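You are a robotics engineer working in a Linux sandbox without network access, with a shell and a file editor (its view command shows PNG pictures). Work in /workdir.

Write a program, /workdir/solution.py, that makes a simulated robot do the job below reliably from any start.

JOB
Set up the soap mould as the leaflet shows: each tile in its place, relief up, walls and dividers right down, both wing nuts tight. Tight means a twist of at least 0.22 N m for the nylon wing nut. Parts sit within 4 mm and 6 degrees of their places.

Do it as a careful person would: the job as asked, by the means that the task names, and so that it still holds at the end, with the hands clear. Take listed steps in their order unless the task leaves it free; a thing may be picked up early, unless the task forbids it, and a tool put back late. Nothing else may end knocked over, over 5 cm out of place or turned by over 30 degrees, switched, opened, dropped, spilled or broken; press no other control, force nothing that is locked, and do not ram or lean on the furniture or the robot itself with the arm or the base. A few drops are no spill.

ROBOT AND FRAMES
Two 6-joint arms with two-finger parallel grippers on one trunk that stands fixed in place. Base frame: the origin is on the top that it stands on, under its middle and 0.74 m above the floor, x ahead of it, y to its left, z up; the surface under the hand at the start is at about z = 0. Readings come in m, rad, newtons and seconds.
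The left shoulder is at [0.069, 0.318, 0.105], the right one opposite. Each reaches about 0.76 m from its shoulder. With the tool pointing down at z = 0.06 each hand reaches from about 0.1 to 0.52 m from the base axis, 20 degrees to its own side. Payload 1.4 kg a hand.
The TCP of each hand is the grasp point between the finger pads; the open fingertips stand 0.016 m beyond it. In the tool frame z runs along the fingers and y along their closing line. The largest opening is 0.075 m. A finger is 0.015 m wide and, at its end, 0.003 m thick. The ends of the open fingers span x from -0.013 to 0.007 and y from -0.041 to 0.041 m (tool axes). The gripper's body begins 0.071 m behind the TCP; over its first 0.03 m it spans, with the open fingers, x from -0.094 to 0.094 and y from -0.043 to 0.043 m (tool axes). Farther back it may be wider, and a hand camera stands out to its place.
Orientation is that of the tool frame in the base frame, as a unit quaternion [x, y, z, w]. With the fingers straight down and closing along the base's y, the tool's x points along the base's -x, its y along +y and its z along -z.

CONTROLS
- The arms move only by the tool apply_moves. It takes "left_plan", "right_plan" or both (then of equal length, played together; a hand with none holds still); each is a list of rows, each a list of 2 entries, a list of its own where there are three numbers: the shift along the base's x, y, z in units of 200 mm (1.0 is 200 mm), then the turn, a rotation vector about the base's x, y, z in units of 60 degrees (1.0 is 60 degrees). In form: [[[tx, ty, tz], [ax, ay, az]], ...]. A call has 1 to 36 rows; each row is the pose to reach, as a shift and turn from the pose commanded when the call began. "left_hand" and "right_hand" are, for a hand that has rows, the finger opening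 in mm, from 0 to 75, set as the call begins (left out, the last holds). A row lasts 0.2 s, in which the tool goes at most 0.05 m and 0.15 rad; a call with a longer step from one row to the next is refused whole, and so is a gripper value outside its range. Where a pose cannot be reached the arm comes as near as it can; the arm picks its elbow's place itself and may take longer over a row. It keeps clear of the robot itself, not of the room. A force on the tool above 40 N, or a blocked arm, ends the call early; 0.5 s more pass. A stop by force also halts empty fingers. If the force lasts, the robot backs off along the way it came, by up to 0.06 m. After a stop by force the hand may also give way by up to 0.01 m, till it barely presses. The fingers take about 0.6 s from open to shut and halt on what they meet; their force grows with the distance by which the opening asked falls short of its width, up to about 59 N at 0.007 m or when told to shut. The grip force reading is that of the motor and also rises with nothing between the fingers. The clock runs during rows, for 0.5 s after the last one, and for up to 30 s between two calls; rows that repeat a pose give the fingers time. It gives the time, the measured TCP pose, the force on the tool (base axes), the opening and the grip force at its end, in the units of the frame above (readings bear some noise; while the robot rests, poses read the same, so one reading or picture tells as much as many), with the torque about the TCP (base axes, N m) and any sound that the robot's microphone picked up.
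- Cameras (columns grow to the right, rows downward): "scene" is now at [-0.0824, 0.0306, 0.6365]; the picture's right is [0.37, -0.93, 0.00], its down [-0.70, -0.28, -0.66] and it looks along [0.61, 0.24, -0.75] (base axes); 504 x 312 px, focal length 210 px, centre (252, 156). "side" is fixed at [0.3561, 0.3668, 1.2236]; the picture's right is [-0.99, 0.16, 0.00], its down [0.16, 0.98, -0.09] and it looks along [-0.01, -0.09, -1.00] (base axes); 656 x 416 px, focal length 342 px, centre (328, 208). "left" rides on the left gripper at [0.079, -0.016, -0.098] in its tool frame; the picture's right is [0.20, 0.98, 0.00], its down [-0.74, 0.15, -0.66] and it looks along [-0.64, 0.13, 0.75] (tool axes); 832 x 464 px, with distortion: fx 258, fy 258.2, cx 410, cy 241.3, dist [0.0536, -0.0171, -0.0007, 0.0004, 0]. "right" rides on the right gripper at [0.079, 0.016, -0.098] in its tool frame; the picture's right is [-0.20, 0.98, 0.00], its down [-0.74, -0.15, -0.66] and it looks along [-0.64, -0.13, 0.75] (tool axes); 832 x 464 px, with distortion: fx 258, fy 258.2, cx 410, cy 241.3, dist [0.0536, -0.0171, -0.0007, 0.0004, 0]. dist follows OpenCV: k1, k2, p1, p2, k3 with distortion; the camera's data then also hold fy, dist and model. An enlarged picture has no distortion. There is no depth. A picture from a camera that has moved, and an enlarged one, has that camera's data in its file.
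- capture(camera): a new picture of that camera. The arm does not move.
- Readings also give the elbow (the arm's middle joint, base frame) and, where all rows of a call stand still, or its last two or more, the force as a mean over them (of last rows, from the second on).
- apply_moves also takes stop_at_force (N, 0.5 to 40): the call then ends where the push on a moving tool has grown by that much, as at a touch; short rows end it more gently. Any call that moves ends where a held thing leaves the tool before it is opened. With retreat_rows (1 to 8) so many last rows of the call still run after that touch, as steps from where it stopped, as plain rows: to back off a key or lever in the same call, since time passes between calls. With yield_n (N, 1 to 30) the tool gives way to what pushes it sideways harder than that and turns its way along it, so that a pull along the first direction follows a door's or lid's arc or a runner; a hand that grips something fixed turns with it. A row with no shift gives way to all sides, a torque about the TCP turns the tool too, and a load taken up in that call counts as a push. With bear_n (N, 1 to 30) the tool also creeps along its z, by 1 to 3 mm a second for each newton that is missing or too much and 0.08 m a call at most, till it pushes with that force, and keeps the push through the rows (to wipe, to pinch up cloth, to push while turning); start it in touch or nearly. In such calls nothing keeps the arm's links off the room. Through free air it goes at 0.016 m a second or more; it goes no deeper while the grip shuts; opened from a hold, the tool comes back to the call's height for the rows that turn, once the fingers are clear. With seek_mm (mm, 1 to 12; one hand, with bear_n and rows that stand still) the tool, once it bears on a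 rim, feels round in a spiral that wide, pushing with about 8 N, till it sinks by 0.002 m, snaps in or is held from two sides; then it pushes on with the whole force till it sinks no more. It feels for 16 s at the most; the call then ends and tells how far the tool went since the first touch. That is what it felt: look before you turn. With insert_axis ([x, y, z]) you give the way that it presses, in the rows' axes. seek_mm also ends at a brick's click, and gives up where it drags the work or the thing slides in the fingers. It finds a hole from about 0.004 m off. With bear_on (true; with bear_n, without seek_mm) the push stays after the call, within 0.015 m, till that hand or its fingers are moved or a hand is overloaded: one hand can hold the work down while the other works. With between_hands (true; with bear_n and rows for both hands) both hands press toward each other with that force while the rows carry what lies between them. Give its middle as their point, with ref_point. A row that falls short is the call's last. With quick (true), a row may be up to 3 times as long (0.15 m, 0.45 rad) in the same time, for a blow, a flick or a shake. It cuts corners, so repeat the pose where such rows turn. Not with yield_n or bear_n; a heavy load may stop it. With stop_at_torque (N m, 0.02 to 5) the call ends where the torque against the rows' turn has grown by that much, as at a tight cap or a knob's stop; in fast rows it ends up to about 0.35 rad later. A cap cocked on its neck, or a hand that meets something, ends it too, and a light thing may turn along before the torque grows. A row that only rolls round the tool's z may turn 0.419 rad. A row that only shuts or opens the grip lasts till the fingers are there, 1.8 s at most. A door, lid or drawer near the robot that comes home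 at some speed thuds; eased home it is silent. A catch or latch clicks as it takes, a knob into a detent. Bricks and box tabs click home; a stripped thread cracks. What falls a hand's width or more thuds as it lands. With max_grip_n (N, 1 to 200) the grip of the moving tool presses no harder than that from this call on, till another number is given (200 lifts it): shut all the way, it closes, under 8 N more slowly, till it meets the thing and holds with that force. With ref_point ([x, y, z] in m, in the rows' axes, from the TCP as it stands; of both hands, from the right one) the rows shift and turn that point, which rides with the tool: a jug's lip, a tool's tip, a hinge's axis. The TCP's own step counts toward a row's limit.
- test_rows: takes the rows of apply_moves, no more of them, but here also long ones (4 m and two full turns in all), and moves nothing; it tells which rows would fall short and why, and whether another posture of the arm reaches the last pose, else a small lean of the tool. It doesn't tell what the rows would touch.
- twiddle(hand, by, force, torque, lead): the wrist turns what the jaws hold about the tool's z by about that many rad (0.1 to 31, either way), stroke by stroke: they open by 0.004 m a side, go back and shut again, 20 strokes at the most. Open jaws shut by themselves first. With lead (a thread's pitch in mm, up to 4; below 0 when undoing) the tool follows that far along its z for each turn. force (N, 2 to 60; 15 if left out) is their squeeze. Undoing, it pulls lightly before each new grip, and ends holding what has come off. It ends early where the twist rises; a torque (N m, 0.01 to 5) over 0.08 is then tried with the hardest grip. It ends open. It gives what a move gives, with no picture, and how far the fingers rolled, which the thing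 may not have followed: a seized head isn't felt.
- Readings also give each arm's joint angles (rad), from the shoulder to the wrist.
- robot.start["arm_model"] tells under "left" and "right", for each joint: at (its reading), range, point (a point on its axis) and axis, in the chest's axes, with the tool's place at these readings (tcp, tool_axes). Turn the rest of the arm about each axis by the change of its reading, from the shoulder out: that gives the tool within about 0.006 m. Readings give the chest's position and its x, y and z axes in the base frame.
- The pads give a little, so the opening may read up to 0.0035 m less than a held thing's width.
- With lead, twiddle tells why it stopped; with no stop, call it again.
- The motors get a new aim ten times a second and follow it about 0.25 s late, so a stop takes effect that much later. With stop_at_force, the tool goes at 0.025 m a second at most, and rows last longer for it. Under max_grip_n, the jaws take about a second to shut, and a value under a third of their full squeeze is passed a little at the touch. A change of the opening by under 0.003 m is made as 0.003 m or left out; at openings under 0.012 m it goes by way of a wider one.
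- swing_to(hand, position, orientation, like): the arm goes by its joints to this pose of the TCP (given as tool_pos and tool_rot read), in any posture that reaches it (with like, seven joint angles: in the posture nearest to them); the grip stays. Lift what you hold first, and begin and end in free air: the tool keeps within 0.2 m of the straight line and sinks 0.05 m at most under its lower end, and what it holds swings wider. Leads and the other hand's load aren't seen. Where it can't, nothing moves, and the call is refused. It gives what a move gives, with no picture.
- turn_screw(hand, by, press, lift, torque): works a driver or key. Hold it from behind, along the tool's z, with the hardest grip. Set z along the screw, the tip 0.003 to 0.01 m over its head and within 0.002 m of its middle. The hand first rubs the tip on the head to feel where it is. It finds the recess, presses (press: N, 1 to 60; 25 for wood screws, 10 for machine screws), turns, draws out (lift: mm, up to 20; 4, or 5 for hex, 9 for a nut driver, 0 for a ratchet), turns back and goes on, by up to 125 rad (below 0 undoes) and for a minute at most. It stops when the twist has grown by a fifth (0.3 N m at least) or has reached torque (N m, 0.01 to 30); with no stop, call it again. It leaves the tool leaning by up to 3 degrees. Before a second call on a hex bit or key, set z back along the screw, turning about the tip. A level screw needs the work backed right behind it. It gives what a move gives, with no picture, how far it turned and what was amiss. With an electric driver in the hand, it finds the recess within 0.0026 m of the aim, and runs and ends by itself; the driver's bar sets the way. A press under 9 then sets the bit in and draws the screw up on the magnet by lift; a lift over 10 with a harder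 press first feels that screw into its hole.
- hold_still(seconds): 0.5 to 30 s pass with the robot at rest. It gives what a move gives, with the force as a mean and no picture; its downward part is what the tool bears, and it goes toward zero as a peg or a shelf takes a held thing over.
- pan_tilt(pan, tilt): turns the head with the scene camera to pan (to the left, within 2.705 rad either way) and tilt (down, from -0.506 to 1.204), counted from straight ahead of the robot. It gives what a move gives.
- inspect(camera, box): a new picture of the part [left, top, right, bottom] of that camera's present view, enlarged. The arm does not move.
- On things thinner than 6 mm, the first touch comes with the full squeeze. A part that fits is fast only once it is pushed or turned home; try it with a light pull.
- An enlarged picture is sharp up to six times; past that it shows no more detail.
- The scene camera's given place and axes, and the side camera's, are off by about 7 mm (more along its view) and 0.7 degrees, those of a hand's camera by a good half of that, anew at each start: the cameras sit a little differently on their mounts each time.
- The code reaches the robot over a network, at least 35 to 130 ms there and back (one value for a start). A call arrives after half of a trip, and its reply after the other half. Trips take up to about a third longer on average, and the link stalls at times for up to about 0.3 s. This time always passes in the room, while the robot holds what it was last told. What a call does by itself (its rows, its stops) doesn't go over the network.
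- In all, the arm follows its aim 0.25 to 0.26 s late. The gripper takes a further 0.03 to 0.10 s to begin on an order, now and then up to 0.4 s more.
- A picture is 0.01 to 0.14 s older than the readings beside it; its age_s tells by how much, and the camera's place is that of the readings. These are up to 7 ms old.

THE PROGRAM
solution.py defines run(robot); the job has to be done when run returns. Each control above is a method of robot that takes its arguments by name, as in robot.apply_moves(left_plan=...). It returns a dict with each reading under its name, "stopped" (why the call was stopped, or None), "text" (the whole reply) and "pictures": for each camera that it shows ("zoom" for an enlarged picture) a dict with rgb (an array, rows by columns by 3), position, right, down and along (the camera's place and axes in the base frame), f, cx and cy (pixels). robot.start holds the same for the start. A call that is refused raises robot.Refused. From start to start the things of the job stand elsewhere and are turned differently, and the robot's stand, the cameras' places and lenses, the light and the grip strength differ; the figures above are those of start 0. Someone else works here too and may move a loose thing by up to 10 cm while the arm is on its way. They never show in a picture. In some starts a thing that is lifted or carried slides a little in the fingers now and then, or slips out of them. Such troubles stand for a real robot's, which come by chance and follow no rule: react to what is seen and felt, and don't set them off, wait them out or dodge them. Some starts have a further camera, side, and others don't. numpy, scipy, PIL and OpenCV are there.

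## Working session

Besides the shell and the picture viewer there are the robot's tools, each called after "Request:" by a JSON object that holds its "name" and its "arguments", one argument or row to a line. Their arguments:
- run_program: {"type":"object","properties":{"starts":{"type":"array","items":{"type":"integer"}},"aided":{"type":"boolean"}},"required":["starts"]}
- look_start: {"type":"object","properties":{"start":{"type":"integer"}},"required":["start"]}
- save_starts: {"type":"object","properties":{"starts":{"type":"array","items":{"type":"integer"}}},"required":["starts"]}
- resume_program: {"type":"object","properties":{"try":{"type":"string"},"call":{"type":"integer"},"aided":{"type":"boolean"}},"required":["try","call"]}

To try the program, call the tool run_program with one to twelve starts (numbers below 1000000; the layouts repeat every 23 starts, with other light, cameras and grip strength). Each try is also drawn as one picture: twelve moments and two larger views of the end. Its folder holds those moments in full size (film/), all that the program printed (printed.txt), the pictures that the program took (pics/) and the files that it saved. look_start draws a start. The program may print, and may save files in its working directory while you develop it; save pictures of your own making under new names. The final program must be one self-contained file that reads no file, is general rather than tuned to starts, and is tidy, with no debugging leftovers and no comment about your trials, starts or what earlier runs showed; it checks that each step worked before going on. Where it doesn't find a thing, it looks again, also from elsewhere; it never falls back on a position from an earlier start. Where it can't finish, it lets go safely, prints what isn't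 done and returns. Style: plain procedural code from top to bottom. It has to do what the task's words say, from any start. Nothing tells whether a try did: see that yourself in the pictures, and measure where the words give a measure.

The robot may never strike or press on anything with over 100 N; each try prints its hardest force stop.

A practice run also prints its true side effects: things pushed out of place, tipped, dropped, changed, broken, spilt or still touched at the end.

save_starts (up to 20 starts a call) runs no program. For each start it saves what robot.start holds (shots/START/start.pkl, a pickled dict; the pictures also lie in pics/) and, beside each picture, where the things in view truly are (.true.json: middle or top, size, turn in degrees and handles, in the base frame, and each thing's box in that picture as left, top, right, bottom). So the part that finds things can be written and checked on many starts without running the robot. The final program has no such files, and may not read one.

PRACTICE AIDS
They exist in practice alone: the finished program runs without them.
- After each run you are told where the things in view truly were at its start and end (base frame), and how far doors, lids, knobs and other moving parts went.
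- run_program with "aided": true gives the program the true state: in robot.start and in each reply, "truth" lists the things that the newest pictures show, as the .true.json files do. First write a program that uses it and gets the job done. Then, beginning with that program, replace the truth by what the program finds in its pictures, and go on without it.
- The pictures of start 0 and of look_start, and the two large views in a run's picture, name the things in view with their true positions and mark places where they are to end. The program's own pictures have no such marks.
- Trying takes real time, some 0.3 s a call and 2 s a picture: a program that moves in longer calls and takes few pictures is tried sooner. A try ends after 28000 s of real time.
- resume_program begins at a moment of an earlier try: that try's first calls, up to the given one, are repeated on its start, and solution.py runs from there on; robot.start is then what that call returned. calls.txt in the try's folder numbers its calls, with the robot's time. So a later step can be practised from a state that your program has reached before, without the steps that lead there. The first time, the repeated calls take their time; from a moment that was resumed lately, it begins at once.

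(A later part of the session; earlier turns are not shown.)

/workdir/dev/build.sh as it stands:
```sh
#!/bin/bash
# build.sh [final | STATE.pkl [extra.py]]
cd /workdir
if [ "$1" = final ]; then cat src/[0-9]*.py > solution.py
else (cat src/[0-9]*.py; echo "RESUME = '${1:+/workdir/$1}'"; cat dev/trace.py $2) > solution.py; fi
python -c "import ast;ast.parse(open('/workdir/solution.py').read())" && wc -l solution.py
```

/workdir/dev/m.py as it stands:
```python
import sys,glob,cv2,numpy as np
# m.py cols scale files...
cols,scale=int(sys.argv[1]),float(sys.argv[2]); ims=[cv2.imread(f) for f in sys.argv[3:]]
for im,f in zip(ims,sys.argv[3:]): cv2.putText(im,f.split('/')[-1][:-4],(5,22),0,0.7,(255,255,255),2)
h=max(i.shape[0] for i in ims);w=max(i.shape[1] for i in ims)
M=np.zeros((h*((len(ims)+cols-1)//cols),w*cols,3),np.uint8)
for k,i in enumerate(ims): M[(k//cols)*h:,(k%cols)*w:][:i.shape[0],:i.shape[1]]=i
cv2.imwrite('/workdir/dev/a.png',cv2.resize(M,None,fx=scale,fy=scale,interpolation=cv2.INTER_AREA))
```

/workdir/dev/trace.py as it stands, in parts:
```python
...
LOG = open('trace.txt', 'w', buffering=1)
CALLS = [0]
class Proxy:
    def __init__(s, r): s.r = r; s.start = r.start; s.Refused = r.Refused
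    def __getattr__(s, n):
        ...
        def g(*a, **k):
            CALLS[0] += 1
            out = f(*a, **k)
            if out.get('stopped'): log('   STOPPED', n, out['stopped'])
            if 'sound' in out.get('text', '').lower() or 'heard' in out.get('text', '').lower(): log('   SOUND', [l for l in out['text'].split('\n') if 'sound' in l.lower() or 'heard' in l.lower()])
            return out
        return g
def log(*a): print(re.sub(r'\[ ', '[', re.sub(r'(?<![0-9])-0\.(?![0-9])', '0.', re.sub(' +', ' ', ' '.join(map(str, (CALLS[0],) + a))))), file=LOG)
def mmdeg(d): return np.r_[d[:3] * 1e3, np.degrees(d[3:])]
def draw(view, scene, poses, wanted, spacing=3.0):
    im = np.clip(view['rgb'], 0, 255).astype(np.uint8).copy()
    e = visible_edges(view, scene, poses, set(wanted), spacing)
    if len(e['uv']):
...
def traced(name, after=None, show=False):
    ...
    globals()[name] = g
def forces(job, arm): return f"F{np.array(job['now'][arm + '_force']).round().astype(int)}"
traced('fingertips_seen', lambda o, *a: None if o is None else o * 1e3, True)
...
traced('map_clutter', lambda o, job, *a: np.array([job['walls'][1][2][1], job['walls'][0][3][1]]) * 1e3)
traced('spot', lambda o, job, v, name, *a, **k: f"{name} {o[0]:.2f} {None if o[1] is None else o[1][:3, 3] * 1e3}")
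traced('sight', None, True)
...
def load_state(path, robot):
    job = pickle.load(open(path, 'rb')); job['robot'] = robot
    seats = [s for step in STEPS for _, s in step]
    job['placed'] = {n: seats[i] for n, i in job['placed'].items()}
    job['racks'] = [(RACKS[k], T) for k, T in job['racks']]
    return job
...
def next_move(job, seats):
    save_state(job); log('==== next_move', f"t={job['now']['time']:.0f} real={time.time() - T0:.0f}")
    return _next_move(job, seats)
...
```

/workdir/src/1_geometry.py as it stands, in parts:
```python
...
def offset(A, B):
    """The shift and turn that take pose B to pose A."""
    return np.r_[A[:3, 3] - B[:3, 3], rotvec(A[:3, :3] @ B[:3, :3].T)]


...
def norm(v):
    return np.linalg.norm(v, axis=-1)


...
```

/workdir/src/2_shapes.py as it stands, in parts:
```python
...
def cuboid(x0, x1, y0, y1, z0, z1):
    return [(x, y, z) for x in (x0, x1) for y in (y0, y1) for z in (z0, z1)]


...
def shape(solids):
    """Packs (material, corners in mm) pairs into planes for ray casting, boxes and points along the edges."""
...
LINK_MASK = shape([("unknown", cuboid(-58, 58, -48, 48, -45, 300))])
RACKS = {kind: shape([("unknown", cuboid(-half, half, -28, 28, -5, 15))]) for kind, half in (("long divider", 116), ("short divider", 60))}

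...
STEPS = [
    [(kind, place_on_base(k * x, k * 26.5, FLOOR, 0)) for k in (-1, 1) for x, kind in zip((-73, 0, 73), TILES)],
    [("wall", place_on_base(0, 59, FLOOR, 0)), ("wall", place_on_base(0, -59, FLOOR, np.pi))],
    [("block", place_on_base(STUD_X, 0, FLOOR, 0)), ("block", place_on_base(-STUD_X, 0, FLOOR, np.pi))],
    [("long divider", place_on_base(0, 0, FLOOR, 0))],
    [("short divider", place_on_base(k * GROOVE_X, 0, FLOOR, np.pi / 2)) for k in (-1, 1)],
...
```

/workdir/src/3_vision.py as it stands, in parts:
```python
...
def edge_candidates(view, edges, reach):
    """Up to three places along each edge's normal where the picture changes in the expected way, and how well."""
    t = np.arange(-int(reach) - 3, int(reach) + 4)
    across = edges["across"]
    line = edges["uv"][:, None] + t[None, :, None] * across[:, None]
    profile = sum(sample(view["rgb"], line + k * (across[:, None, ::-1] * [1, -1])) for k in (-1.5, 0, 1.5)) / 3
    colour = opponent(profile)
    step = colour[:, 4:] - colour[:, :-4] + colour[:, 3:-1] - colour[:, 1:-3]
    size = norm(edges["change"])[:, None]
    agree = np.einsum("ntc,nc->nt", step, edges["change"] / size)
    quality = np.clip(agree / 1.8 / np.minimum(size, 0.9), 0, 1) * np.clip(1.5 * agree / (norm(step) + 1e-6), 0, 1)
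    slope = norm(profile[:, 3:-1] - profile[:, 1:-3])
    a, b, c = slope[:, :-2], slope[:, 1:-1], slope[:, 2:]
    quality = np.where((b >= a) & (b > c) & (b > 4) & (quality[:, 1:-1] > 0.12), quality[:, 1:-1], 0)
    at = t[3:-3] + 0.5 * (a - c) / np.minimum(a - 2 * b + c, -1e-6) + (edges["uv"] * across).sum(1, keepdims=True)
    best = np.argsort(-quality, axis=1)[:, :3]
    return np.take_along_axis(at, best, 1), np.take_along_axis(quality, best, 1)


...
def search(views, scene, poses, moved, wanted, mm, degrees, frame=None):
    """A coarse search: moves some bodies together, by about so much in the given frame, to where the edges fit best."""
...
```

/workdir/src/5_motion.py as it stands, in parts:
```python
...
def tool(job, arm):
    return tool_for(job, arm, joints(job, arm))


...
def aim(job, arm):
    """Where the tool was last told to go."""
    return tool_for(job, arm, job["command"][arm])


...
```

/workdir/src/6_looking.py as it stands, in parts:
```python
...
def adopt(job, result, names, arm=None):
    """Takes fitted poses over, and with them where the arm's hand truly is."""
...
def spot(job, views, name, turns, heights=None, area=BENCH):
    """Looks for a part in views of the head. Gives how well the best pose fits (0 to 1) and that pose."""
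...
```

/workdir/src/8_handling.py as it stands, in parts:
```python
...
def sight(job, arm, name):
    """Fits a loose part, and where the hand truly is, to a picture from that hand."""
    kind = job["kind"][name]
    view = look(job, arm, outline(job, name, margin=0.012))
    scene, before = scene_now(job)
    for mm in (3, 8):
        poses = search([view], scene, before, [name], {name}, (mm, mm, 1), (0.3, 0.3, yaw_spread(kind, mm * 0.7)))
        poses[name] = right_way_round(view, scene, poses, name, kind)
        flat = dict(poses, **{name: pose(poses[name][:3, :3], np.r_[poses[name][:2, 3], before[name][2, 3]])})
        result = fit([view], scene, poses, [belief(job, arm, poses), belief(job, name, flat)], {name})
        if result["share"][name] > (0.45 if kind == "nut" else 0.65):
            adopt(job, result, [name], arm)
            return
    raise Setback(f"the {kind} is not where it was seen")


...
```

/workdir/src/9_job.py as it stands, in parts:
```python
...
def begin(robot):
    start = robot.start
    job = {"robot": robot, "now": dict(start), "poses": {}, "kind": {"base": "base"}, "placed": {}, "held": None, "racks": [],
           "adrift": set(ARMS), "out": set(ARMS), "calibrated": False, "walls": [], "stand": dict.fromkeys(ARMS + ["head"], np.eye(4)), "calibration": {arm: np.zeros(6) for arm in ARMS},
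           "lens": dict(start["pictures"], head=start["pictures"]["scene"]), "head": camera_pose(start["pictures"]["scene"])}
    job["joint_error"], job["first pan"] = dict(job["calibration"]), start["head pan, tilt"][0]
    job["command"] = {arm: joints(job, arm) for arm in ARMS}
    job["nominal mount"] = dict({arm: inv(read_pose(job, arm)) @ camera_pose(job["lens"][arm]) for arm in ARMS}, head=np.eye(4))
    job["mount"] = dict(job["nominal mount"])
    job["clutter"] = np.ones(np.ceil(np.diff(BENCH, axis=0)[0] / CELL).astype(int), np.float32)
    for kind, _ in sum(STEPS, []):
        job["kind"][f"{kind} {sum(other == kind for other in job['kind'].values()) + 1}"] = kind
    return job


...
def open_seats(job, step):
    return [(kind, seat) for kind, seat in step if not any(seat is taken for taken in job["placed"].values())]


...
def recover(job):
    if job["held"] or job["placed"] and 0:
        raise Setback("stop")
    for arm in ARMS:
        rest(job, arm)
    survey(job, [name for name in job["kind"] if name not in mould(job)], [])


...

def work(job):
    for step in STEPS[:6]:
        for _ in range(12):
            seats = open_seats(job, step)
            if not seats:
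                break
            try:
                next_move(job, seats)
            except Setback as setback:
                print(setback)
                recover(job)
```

```bash
cd /workdir && ls runs/015_start25/fit* | tr '\n' ' ' | sed 's/runs.015_start25.fit_//g'; grep -v '^ *File\|^ *[~^]\|spot' runs/015_start25/trace.txt | cut -c1-200 | awk '$1>440' | head -50; python dev/m.py 2 0.8 runs/015_start25/fit_0284_sight.jpg $(ls runs/015_start25/fit*sight.jpg | tail -2 | head -1)
```

```text
0194_sight.jpg 0203_locate.jpg 0210_locate.jpg 0217_locate.jpg 0221_sight.jpg 0235_locate.jpg 0244_locate.jpg 0251_locate.jpg 0253_sight.jpg 0262_locate.jpg 0266_locate.jpg 0269_locate.jpg 0273_locate.jpg 0277_locate.jpg 0282_locate.jpg 0284_sight.jpg 0297_sight.jpg 0323_sight.jpg 0336_sight.jpg 0349_sight.jpg 0362_sight.jpg 0388_sight.jpg 0401_sight.jpg 0414_sight.jpg 0427_sight.jpg 0440_sight.jpg 0453_sight.jpg 0480_sight.jpg 0507_sight.jpg 0520_sight.jpg 0547_sight.jpg 0557_locate.jpg 0571_locate.jpg 0575_locate.jpg 0588_locate.jpg 0592_locate.jpg 0607_locate.jpg 0611_locate.jpg 0623_locate.jpg 0627_locate.jpg 0639_locate.jpg 0643_locate.jpg 451 ==== next_move t=703 real=280
451 plan_move long divider 1 left g613 seat 0 cost 1.3 hops 1
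453 fit sight x2 left 0.53/89 [0. 0. 0. 0. 0. 0.] | long divider 1 0.59/89 [1.3 -0.2 0. 0. 0.3 -0.1]
453 sight SETBACK the long divider is not where it was seen
477 ==== next_move t=739 real=302
477 plan_move long divider 1 left g23 seat 0 cost 1.3 hops 1
480 fit sight x2 left 0.56/91 [-0.1 0. 0.1 0. 0. 0. ] | long divider 1 0.62/91 [1.6 0.6 -0.1 1. 0. -0.2]
480 sight SETBACK the long divider is not where it was seen
504 ==== next_move t=774 real=324
504 plan_move long divider 1 left g613 seat 0 cost 1.3 hops 1
507 fit sight x2 left 0.55/89 [0.1 0. 0. 0. 0. 0. ] | long divider 1 0.61/89 [-1.4 -0.1 0. 0.3 -0.2 -0.2]
507 sight SETBACK the long divider is not where it was seen
518 ==== next_move t=790 real=337
518 plan_move long divider 1 left g23 seat 0 cost 1.4 hops 1
520 fit sight x2 left 0.56/89 [0. 0. 0. 0. 0. 0.] | long divider 1 0.62/89 [0.3 0. 0. 0.3 -0.6 -0.2]
520 sight SETBACK the long divider is not where it was seen
544 ==== next_move t=826 real=359
544 plan_move long divider 1 left g613 seat 0 cost 1.4 hops 1
547 fit sight x2 left 0.60/83 [0. 0. 0. 0. 0. 0.] | long divider 1 0.67/83 [-0.2 -0.8 0. 0.7 0.2 -1. ]
549 line_up [-0.3 0.3 -0.8 -0.1 0.3 -0.1] F[0 1 1]
551 set_jaws left 0.0 -> 3.1 49.9 at [344.9 271.7 53.9] F[0 0 3]
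557 fit locate x2 left 0.79/2235 [0.3 0.3 -0.2 0. -0.1 -0.1] | wall 2 0.80/385 [0. -1.9 -0.2 -2.1 -0.2 0.1] | long divider 1 0.71/214 [-2.9 0.2 1.5 -0.3 -1.3 0.7]
557 misfit long divider [113.4 62.9] [113.4 1. 62. 1.1 -0.4 -0.5]
566 line_up [-0.1 -1.8 0.5 -0.8 0.1 0.2] F[-1 -4 1]
568 lower [-0.4 -2.6 5. -0.9 -0.1 0.2] z 116.9 F[0 -4 8]
571 fit locate x1 left 0.76/1484 [-1.4 -0.3 0.1 -0.3 0.3 -0.1] | long divider 1 0.82/198 [1.9 0.1 -0.4 -0.1 1.2 -0.4]
571 misfit long divider [6.9 51. ] [-2.9 -5.3 49.2 -1.3 0.9 0.5]
572 scrub z 116.8 F[-1 0 4]
575 fit locate x1 left 0.78/1341 [-0.5 -0.5 0.1 -0.3 0.1 0. ] | long divider 1 0.78/180 [-0.2 0. 0.4 0. 0.1 0. ]
575 misfit long divider [6.4 50.5] [-2.6 -5.6 48.8 -2.1 0.8 0.2]
583 line_up [-0.2 -0.3 -0.7 0. -0.1 0.1] F[-1 -5 1]
585 lower [0.1 -2. 4.9 0. -0.3 0.2] z 117.1 F[-1 -3 6]
588 fit locate x1 left 0.77/1500 [-0.4 0.3 -0.4 0.2 0. 0. ] | long divider 1 0.77/194 [0.5 0. 0.3 0.1 0.4 -0.1]
588 misfit long divider [5.9 49. ] [0.1 -4. 48.3 0.3 0.3 0.9]
589 scrub z 116.7 F[-1 -2 5]
592 fit locate x1 left 0.79/1559 [-0.3 -0.3 0.1 -0.1 -0.1 0.1] | long divider 1 0.80/190 [-0.3 0. -0.5 -0.1 -0.4 0.1]
592 misfit long divider [6. 49.9] [1.7 -4.3 49. -0.3 -0.5 0.7]
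602 line_up [0.6 1.5 1.3 0.2 0. -0.1] F[0 -6 1]
604 lower [0.2 0.2 4.9 0. -0.3 -0.2] z 116.8 F[1 -3 6]
607 fit locate x2 left 0.69/1362 [-0.3 -1.1 0.2 0.4 -0.1 -0.3] | base 0.58/487 [-0.2 2.1 0. 0.1 -0.1 -1.2] | wall 2 0.71/261 [-2.7 1.2 -1.5 -0.8 1.1 -0.1] | long divider 1 0.81/195 [-0.2 -0.1 -0.1 0.1
607 misfit long divider [5.8 49.9] [2.2 -4.2 49.2 0.2 -0.3 0.5]
608 scrub z 117.0 F[0 -1 5]
611 fit locate x2 left 0.70/1316 [0. -0.2 0. -0.2 -0.1 -0.1] | long divider 1 0.81/192 [0. 0. -0.4 -0.1 -0.1 0.1]
611 misfit long divider [5.7 50.8] [2.4 -4.3 49.6 0.2 -0.6 0.4]
618 line_up [-0.3 0.6 2.2 -0.2 0.4 -0.1] F[0 -3 1]
620 lower [-1.2 -1.2 5.4 -0.4 0.3 -0.2] z 116.8 F[0 -2 6]
623 fit locate x2 left 0.70/1236 [0.6 0. 0.1 0.2 0.1 0. ] | long divider 1 0.84/205 [0.2 0. -0.3 0. -0.1 -0.1]
623 misfit long divider [6.3 50.2] [0.1 -4.5 49.8 -0.3 0.2 0.9]
624 scrub z 116.9 F[0 -2 6]
627 fit locate x2 left 0.70/1236 [0. 0. -0.1 -0.1 0. -0.1] | long divider 1 0.86/199 [-0.1 0. -0.5 -0.1 -0.3 0.1]
```

View /workdir/dev/a.png

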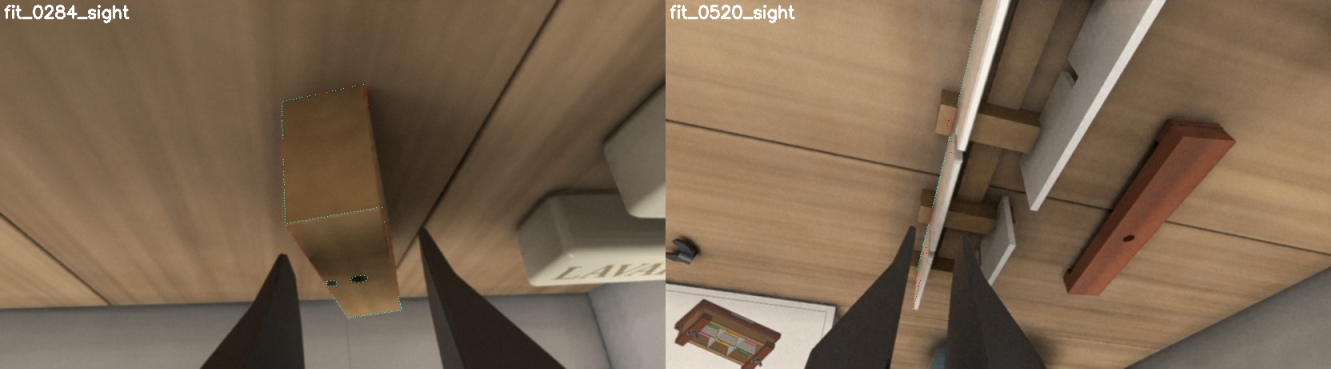

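```bash
cd /workdir && python - <<'EOF'
p='src/2_shapes.py'; s=open(p).read()
s=s.replace('RACKS = {kind: shape([("unknown", cuboid(-half','RACKS = {kind: shape([("table", cuboid(-half')
open(p,'w').write(s)
p='src/3_vision.py'; s=open(p).read()
s=s.replace('''    slope = norm(profile[:, 3:-1] - profile[:, 1:-3])
''','''    by_shade_alone = norm(edges["change"][:, 1:])[:, None] < 0.35
    quality = np.maximum(quality, by_shade_alone * np.clip(norm(step) - 0.15, 0, 0.25))
    slope = norm(profile[:, 3:-1] - profile[:, 1:-3])
''')
open(p,'w').write(s)
p='src/8_handling.py'; s=open(p).read()
s=s.replace('''        if result["share"][name] > (0.45 if kind == "nut" else 0.65):
            adopt(job, result, [name], arm)
            return
''','''        if result["share"][name] > (0.45 if kind == "nut" or name in job["doubted"] else 0.65):
            adopt(job, result, [name], arm)
            job["doubted"].discard(name)
            return
    job["doubted"].add(name)
''')
open(p,'w').write(s)
p='src/9_job.py'; s=open(p).read()
s=s.replace('"racks": [],','"racks": [], "doubted": set(),')
s=s[:s.index('def work(job):')]+'''def work(job):
    for step in STEPS[:6]:
        setbacks = 0
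        while open_seats(job, step):
            try:
                next_move(job, open_seats(job, step))
            except Setback as setback:
                print(setback)
                setbacks += 1
                if setbacks > 2:
                    raise
                recover(job)
'''
open(p,'w').write(s)
p='dev/trace.py'; s=open(p).read()
s=s.replace("job['robot'] = robot\n","job['robot'] = robot; job.setdefault('doubted', set())\n")
s=s.replace("traced('spot', lambda o, job, v, name, *a, **k: f\"{name} {o[0]:.2f} {None if o[1] is None else o[1][:3, 3] * 1e3}\")",
"traced('survey', lambda o, job, names, v: f\"{len(v)} views \" + ' '.join(f\"{n}:{MERIT.get(n, 0):.2f}{np.round(job['poses'][n][:3, 3] * 1e3).astype(int) if n in job['poses'] else None}\" for n in names))\nMERIT = {}\n_spot = spot\ndef spot(job, v, name, *a, **k):\n    o = _spot(job, v, name, *a, **k); MERIT[name] = o[0]; return o")
open(p,'w').write(s)
EOF
cat > dev/tr.sh <<'EOF'
#!/bin/bash
# tr.sh RUN [from] [lines] [width] : compact trace
grep -v '^ *File\|^ *[~^]' /workdir/runs/$1*/trace.txt | awk -v a=${2:-0} '$1>=a' | sed 's/fit locate/loc/; s/ [0-9.]*\/[0-9]* \[[-0-9. ]*\] |/ |/' | cut -c1-${4:-150} | head -${3:-80}
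EOF
chmod +x dev/tr.sh; dev/build.sh runs/015_start25/state_0282.pkl
```

```text
1817 solution.py
```

Request:
{"name": "resume_program", "arguments": {
  "try": "015_start25",
  "call": 282
}}

```text
start 25: the program ran to its end; ended at 614 s after 111 calls; force stops 0; side effects: none; picture: runs/016_start25/film.png
truly, at the start (base frame, m): mould base middle [0.234, -0.049, 0.047], turned 159.0 degrees; flower tile middle [0.346, -0.232, 0.007], turned 176.0 degrees; sun tile middle [0.51, -0.32, 0.007], turned 21.0 degrees; leaf tile middle [0.326, -0.542, 0.007], turned -146.0 degrees; leaf tile middle [0.476, -0.223, 0.007], turned -1.0 degrees; sun tile middle [0.244, -0.232, 0.007], turned 173.0 degrees; flower tile middle [0.41, -0.413, 0.007], turned -35.0 degrees; long divider middle [0.356, 0.271, 0.03], turned 0.0 degrees; side wall middle [0.376, 0.128, 0.025], turned -4.0 degrees; end block middle [0.18, -0.379, 0.025], turned -21.0 degrees; short divider middle [0.286, 0.319, 0.03], turned 0.0 degrees; clamp cleat middle [0.171, 0.406, 0.012], turned -59.0 degrees; side wall middle [0.365, 0.202, 0.025], turned -11.0 degrees; end block middle [0.53, -0.533, 0.025], turned 20.0 degrees; short divider middle [0.426, 0.319, 0.03], turned 0.0 degrees; clamp cleat middle [0.374, 0.416, 0.012], turned -82.0 degrees
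truly, at the end (base frame, m): mould base middle [0.233, -0.05, 0.047], turned 159.0 degrees; flower tile middle [0.156, -0.048, 0.025], turned 159.0 degrees; sun tile middle [0.223, -0.074, 0.025], turned -21.0 degrees; leaf tile middle [0.175, 0.001, 0.025], turned -21.0 degrees; leaf tile middle [0.291, -0.101, 0.025], turned -21.0 degrees; sun tile middle [0.243, -0.025, 0.025], turned -21.0 degrees; flower tile middle [0.311, -0.051, 0.025], turned 159.0 degrees; long divider middle [0.356, 0.271, 0.03], turned 0.0 degrees; side wall middle [0.212, -0.105, 0.043], turned 159.0 degrees; end block middle [0.12, -0.005, 0.043], turned 159.0 degrees; short divider middle [0.286, 0.319, 0.03], turned 0.0 degrees; clamp cleat middle [0.171, 0.406, 0.012], turned -59.0 degrees; side wall middle [0.255, 0.006, 0.043], turned -21.0 degrees; end block middle [0.348, -0.094, 0.043], turned -21.0 degrees; short divider middle [0.426, 0.319, 0.03], turned 0.0 degrees; clamp cleat middle [0.374, 0.416, 0.012], turned -82.0 degrees
the block sits 1.9 mm beside and 2.8 mm above its place
the block is not where it was seen
the block is not where it was seen
back(f"the {kind} is not where it was seen")
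<run_path>.Setback: the block is not where it was seen
```

```bash
cd /workdir && dev/tr.sh 016 0 60
```

```text
282 ==== next_move t=465 real=72
282 plan_move block 2 right g969 seat None cost 3.9 hops 2
284 fit sight x1 right | block 2 0.88/181 [-0.3 -0.2 0. -0.1 0. -0.1]
290 line_up [1.6 -1.4 -0.1 -0.2 -0.1 -0.1] F[2 -1 1]
293 set_jaws right 0.0 -> 29.8 50.3 at [525. -522.6 30.3] F[-3 2 1]
297 line_up [-0.7 -0.4 1.6 -0.2 -0.2 -0.3] F[0 0 -1]
299 set_jaws right 48.0 -> 47.8 0.1 at [420.1 -353.1 30.8] F[1 -1 1]
300 ==== next_move t=496 real=87
300 plan_move block 2 right g22 seat 0 cost 1.3 hops 1
302 fit sight x1 right | block 2 0.88/202 [0.3 0.4 0. 0. 0. -0.4]
305 line_up [-0.9 0.8 -1. 0.4 0.3 0.4] F[2 0 1]
308 set_jaws right 0.0 -> 29.8 50.2 at [420.5 -364.6 39.1] F[0 -1 2]
312 loc x1 right | block 2 0.93/250 [-1.7 0. 0.1 0. -0.1 -0.4]
312 misfit block [3.7 90.1] [-3. 2. 89.4 -0.5 0.8 0.2]
314 line_up [0.4 0.2 -0.4 -0.1 -0.1 -0.1] F[0 0 -1]
315 lower [0.4 -0.7 0.3 0. -0.3 -0.1] z 126.9 F[3 2 1]
317 loc x1 right | block 2 0.71/256 [0.5 -0.2 -0.5 1. 0.2 0.6]
317 misfit block [1.4 71. ] [-0.1 0. 70.3 -0.5 -0.9 -0.6]
319 lower [0.4 -0.9 -1.4 0. -0.4 -0.3] z 98.9 F[2 2 0]
321 loc x1 right | block 2 0.75/226 [0.8 0.1 -0.5 -0.1 0.5 0.1]
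321 misfit block [2.2 43.3] [1.2 -1.3 42.8 -0.4 -0.4 -0.5]
323 lower [0.6 -0.9 1.6 0.1 -0.9 -0.1] z 64.5 F[0 1 0]
325 loc x1 right | block 2 0.82/166 [1. 0.7 -1. -0.4 0.5 -0.3]
325 misfit block [2.2 10.3] [0.4 -1.8 10. 0.2 -0.6 0.6]
327 lower [-0.7 -1.4 1.8 0.1 -0.8 0.4] z 61.1 F[1 1 0]
329 loc x1 right | block 2 0.75/124 [-0.1 -0.2 -0.2 0.3 -0.1 -0.2]
329 misfit block [2.5 7.3] [0.5 -1.7 6.5 0.6 -1.2 0.5]
331 lower [-1.1 -2. 7.5 0.1 -1.3 0.3] z 60.3 F[0 0 2]
333 loc x1 right | block 2 0.74/112 [0.6 -0.2 0.3 0.1 0.5 0.2]
333 misfit block [2.5 5.8] [0.7 -2.3 5.4 0.1 -1.3 0.2]
334 scrub z 57.3 F[1 1 5]
336 loc x2 right | block 2 0.79/104 [0. -0.2 0.1 0.1 0.4 0. ]
336 misfit block [2.7 2.7] [-0.5 -2.5 2.1 -0.5 -0.6 -0.4]
338 set_jaws right 46.0 -> 45.6 0.0 at [342.4 -94.1 58.2] F[1 1 -1]
341 loc x1 right | block 2 0.72/192 [0. -1. -0.8 0.4 0.4 -0.1]
341 misfit block [1.9 2.8] [0. -1.7 1.9 -0.7 -1.1 -0.5]
365 survey 4 views block 2:0.84[355 -91 0] long divider 1:0.81[350 319 5] short divider 1:0.81[277 325 5] short divider 2:0.75[289 271 5] cleat 1:0.87
365 ==== next_move t=574 real=163
365 plan_move block 2 right g44 seat 0 cost 5.7 hops 1
367 fit sight x2 right | block 2 0.42/128 [-0.9 -1.5 0. 0. 0. -0.1]
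367 sight SETBACK the block is not where it was seen
391 survey 4 views block 2:0.80[354 -97 0] long divider 1:0.82[343 271 5] short divider 1:0.90[274 318 5] short divider 2:0.88[417 324 5] cleat 1:0.87
391 ==== next_move t=609 real=189
391 plan_move block 2 right g50 seat 0 cost 5.1 hops 1
393 fit sight x2 right | block 2 0.28/65 [1.3 2.3 0. 0. 0. -0.9]
393 sight SETBACK the block is not where it was seen
393 ^^^^^^^^^^^^^^^^^^^
 return _next_move(job, seats)
 if pick(job, plan):
 sight(job, arm, name)
 out = f(*a, **k)
 raise Setback(f"the {kind} is not where it was seen")
<run_path>.Setback: the block is not where it was seen
393 end real=192
```

```bash
cd /workdir && python - <<'EOF'
p='dev/trace.py'; s=open(p).read()
s=s.replace('''def forces(job, arm): return f"F{np.array(job['now'][arm + '_force']).round().astype(int)}"''',
'''def forces(job, arm): return f"F{np.array(job['now'][arm + '_force']).round().astype(int)} lag{(offset(aim(job, arm), tool(job, arm))[:3] * 1e3).round().astype(int)}"''')
a=s.index("            if 'sound' in out"); b=s.index("            return out\n        return g\ndef log")
s=s[:a]+'''            if n not in ('inspect', 'capture'):
                for l in out.get('text', '').split('\\n'):
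                    key = re.sub(r'[-0-9.]+', '#', l)
                    if l.split(':')[0] not in s.start and SEEN.setdefault(key, 0) < (50 if re.search('sound|heard|click|thud|crack', l) else 2):
                        SEEN[key] += 1; log('   TEXT', n, l)
'''+s[b:]
s=s.replace("CALLS = [0]\n","CALLS = [0]; SEEN = {}\n")
open(p,'w').write(s)
EOF
cat > dev/x.py <<'EOF'
def EXPERIMENT(job):
    next_move(job, open_seats(job, STEPS[2]))
EOF
dev/build.sh runs/016_start25/state_0300.pkl dev/x.py
```

```text
1823 solution.py
```

Request:
{"name": "resume_program", "arguments": {
  "try": "016_start25",
  "call": 300
}}

```text
start 25: the program ran to its end; ended at 538 s after 41 calls; force stops 0; side effects: none; picture: runs/017_start25/film.png
truly, at the start (base frame, m): mould base middle [0.234, -0.049, 0.047], turned 159.0 degrees; flower tile middle [0.346, -0.232, 0.007], turned 176.0 degrees; sun tile middle [0.51, -0.32, 0.007], turned 21.0 degrees; leaf tile middle [0.326, -0.542, 0.007], turned -146.0 degrees; leaf tile middle [0.476, -0.223, 0.007], turned -1.0 degrees; sun tile middle [0.244, -0.232, 0.007], turned 173.0 degrees; flower tile middle [0.41, -0.413, 0.007], turned -35.0 degrees; long divider middle [0.356, 0.271, 0.03], turned 0.0 degrees; side wall middle [0.376, 0.128, 0.025], turned -4.0 degrees; end block middle [0.18, -0.379, 0.025], turned -21.0 degrees; short divider middle [0.286, 0.319, 0.03], turned 0.0 degrees; clamp cleat middle [0.171, 0.406, 0.012], turned -59.0 degrees; side wall middle [0.365, 0.202, 0.025], turned -11.0 degrees; end block middle [0.53, -0.533, 0.025], turned 20.0 degrees; short divider middle [0.426, 0.319, 0.03], turned 0.0 degrees; clamp cleat middle [0.374, 0.416, 0.012], turned -82.0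 degrees
truly, at the end (base frame, m): mould base middle [0.233, -0.05, 0.047], turned 159.0 degrees; flower tile middle [0.156, -0.048, 0.025], turned 159.0 degrees; sun tile middle [0.223, -0.074, 0.025], turned -21.0 degrees; leaf tile middle [0.175, 0.001, 0.025], turned -21.0 degrees; leaf tile middle [0.291, -0.101, 0.025], turned -21.0 degrees; sun tile middle [0.243, -0.025, 0.025], turned -21.0 degrees; flower tile middle [0.311, -0.051, 0.025], turned 159.0 degrees; long divider middle [0.356, 0.271, 0.03], turned 0.0 degrees; side wall middle [0.212, -0.105, 0.043], turned 159.0 degrees; end block middle [0.12, -0.005, 0.043], turned 159.0 degrees; short divider middle [0.286, 0.319, 0.03], turned 0.0 degrees; clamp cleat middle [0.171, 0.406, 0.012], turned -59.0 degrees; side wall middle [0.254, 0.006, 0.043], turned -21.0 degrees; end block middle [0.348, -0.094, 0.043], turned -21.0 degrees; short divider middle [0.426, 0.319, 0.03], turned 0.0 degrees; clamp cleat middle [0.374, 0.416, 0.012], turned -82.0 degrees
f} mm above its place")
<run_path>.Setback: the block sits 2.7 mm beside and 3.4 mm above its place
```

```bash
cd /workdir && dev/tr.sh 017 0 60 200 | grep -v ' loc '
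```

```text
300 ==== next_move t=496 real=11
300 plan_move block 2 right g22 seat 0 cost 1.3 hops 1
302 fit sight x1 right | block 2 0.87/202 [0.2 0.3 0. 0. 0. -0.1]
305 line_up [0. -1.1 -1. 0. 0.2 0. ] F[-1 0 1] lag[-1 2 -4]
309 TEXT apply_moves left_mean force: [0.0, -0.06, 0.08]
309 TEXT apply_moves right_mean force: [-0.18, -0.42, 0.98]
309 set_jaws right 0.0 -> 29.8 50.2 at [420.8 -365.2 39.3] F[0 0 0] lag[-1 2 -3]
313 misfit block [3.1 90.4] [0. 2.3 89.7 -0.5 0.9 0.1]
315 line_up [-0.5 0.6 -0.2 -0.1 -0.2 -0.1] F[2 0 0] lag[-1 -1 4]
316 lower [-0.9 0.9 0.4 -0.3 0. 0. ] z 127.1 F[3 2 0] lag[0 -2 4]
318 misfit block [1.2 71.1] [0. -0.3 70.3 -0.7 -0.7 -0.8]
319 lower [0.2 -0.4 0.4 -0.5 -0.6 -0.5] z 100.8 F[2 1 1] lag[-1 -1 4]
321 misfit block [1. 45.7] [-0.3 -0.8 44.8 -0.9 -0.6 -0.2]
322 lower [-0.5 -0.8 0.6 -1. -0.2 -0.2] z 96.4 F[2 1 0] lag[0 0 4]
324 misfit block [1.5 41.3] [-0.4 -1.4 40.4 -0.8 -0.7 0. ]
326 lower [-0.5 -0.2 2.2 -0.4 -1.2 -0.1] z 65.0 F[0 1 1] lag[0 -1 -2]
328 misfit block [1.7 10.7] [0.1 -1.5 10.3 -0.1 -1.1 0.2]
330 lower [-1.3 -1. 3.1 -0.4 -1.2 0. ] z 63.0 F[0 -1 0] lag[1 0 -3]
332 misfit block [2. 8.5] [0.4 -1.7 8.1 0. -1.5 0.1]
334 lower [-1.4 -2. 4.4 -0.1 -1.1 -0.2] z 57.6 F[1 0 4] lag[1 1 -4]
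336 misfit block [2.5 3. ] [0.2 -2.4 2.5 -0.2 -1.1 -0.3]
338 TEXT apply_moves left_mean force: [0.14, 0.07, 0.09]
338 TEXT apply_moves right_mean force: [1.05, 1.15, -0.04]
338 set_jaws right 45.7 -> 45.6 0.1 at [341. -93.6 58.6] F[2 1 -1] lag[0 -1 5]
341 misfit block [2.7 3.4] [-1.1 -1. 3. -0.1 -1.3 -0.2]
341 S[2]))
 return _next_move(job, seats)
 put_in(job, plan, seats[plan["seat"]][1])
 raise Setback(f"the {kind} sits {beside * 1000:.1f} mm beside and {above * 1000:.1f} mm above its place")
<run_path>.Setback: the block sits 2.7 mm beside and 3.4 mm above its place
341 end real=46
```

```bash
cd /workdir && grep ' fit ' runs/017*/trace.txt | tail -3 | cut -c1-250; python dev/m.py 1 1.0 runs/017_start25/fit_0336_locate.jpg runs/017_start25/fit_0341_locate.jpg
```

```text
332 fit locate x1 right 0.92/1327 [0.1 0. 0.2 -0.1 -0.1 0. ] | block 2 0.77/129 [0.2 -0.2 -0.3 0.3 0.1 0. ]
336 fit locate x1 right 0.90/1355 [-0.1 0. 0.4 0.1 -0.1 0.1] | block 2 0.75/106 [0.6 -0.2 0.2 0. 0.6 0.2]
341 fit locate x2 right 0.85/1655 [-0.7 0.7 -0.6 -0.1 0.3 0.1] | block 2 0.58/192 [1.3 -1.1 -0.3 0.2 -0.1 0.1]
```

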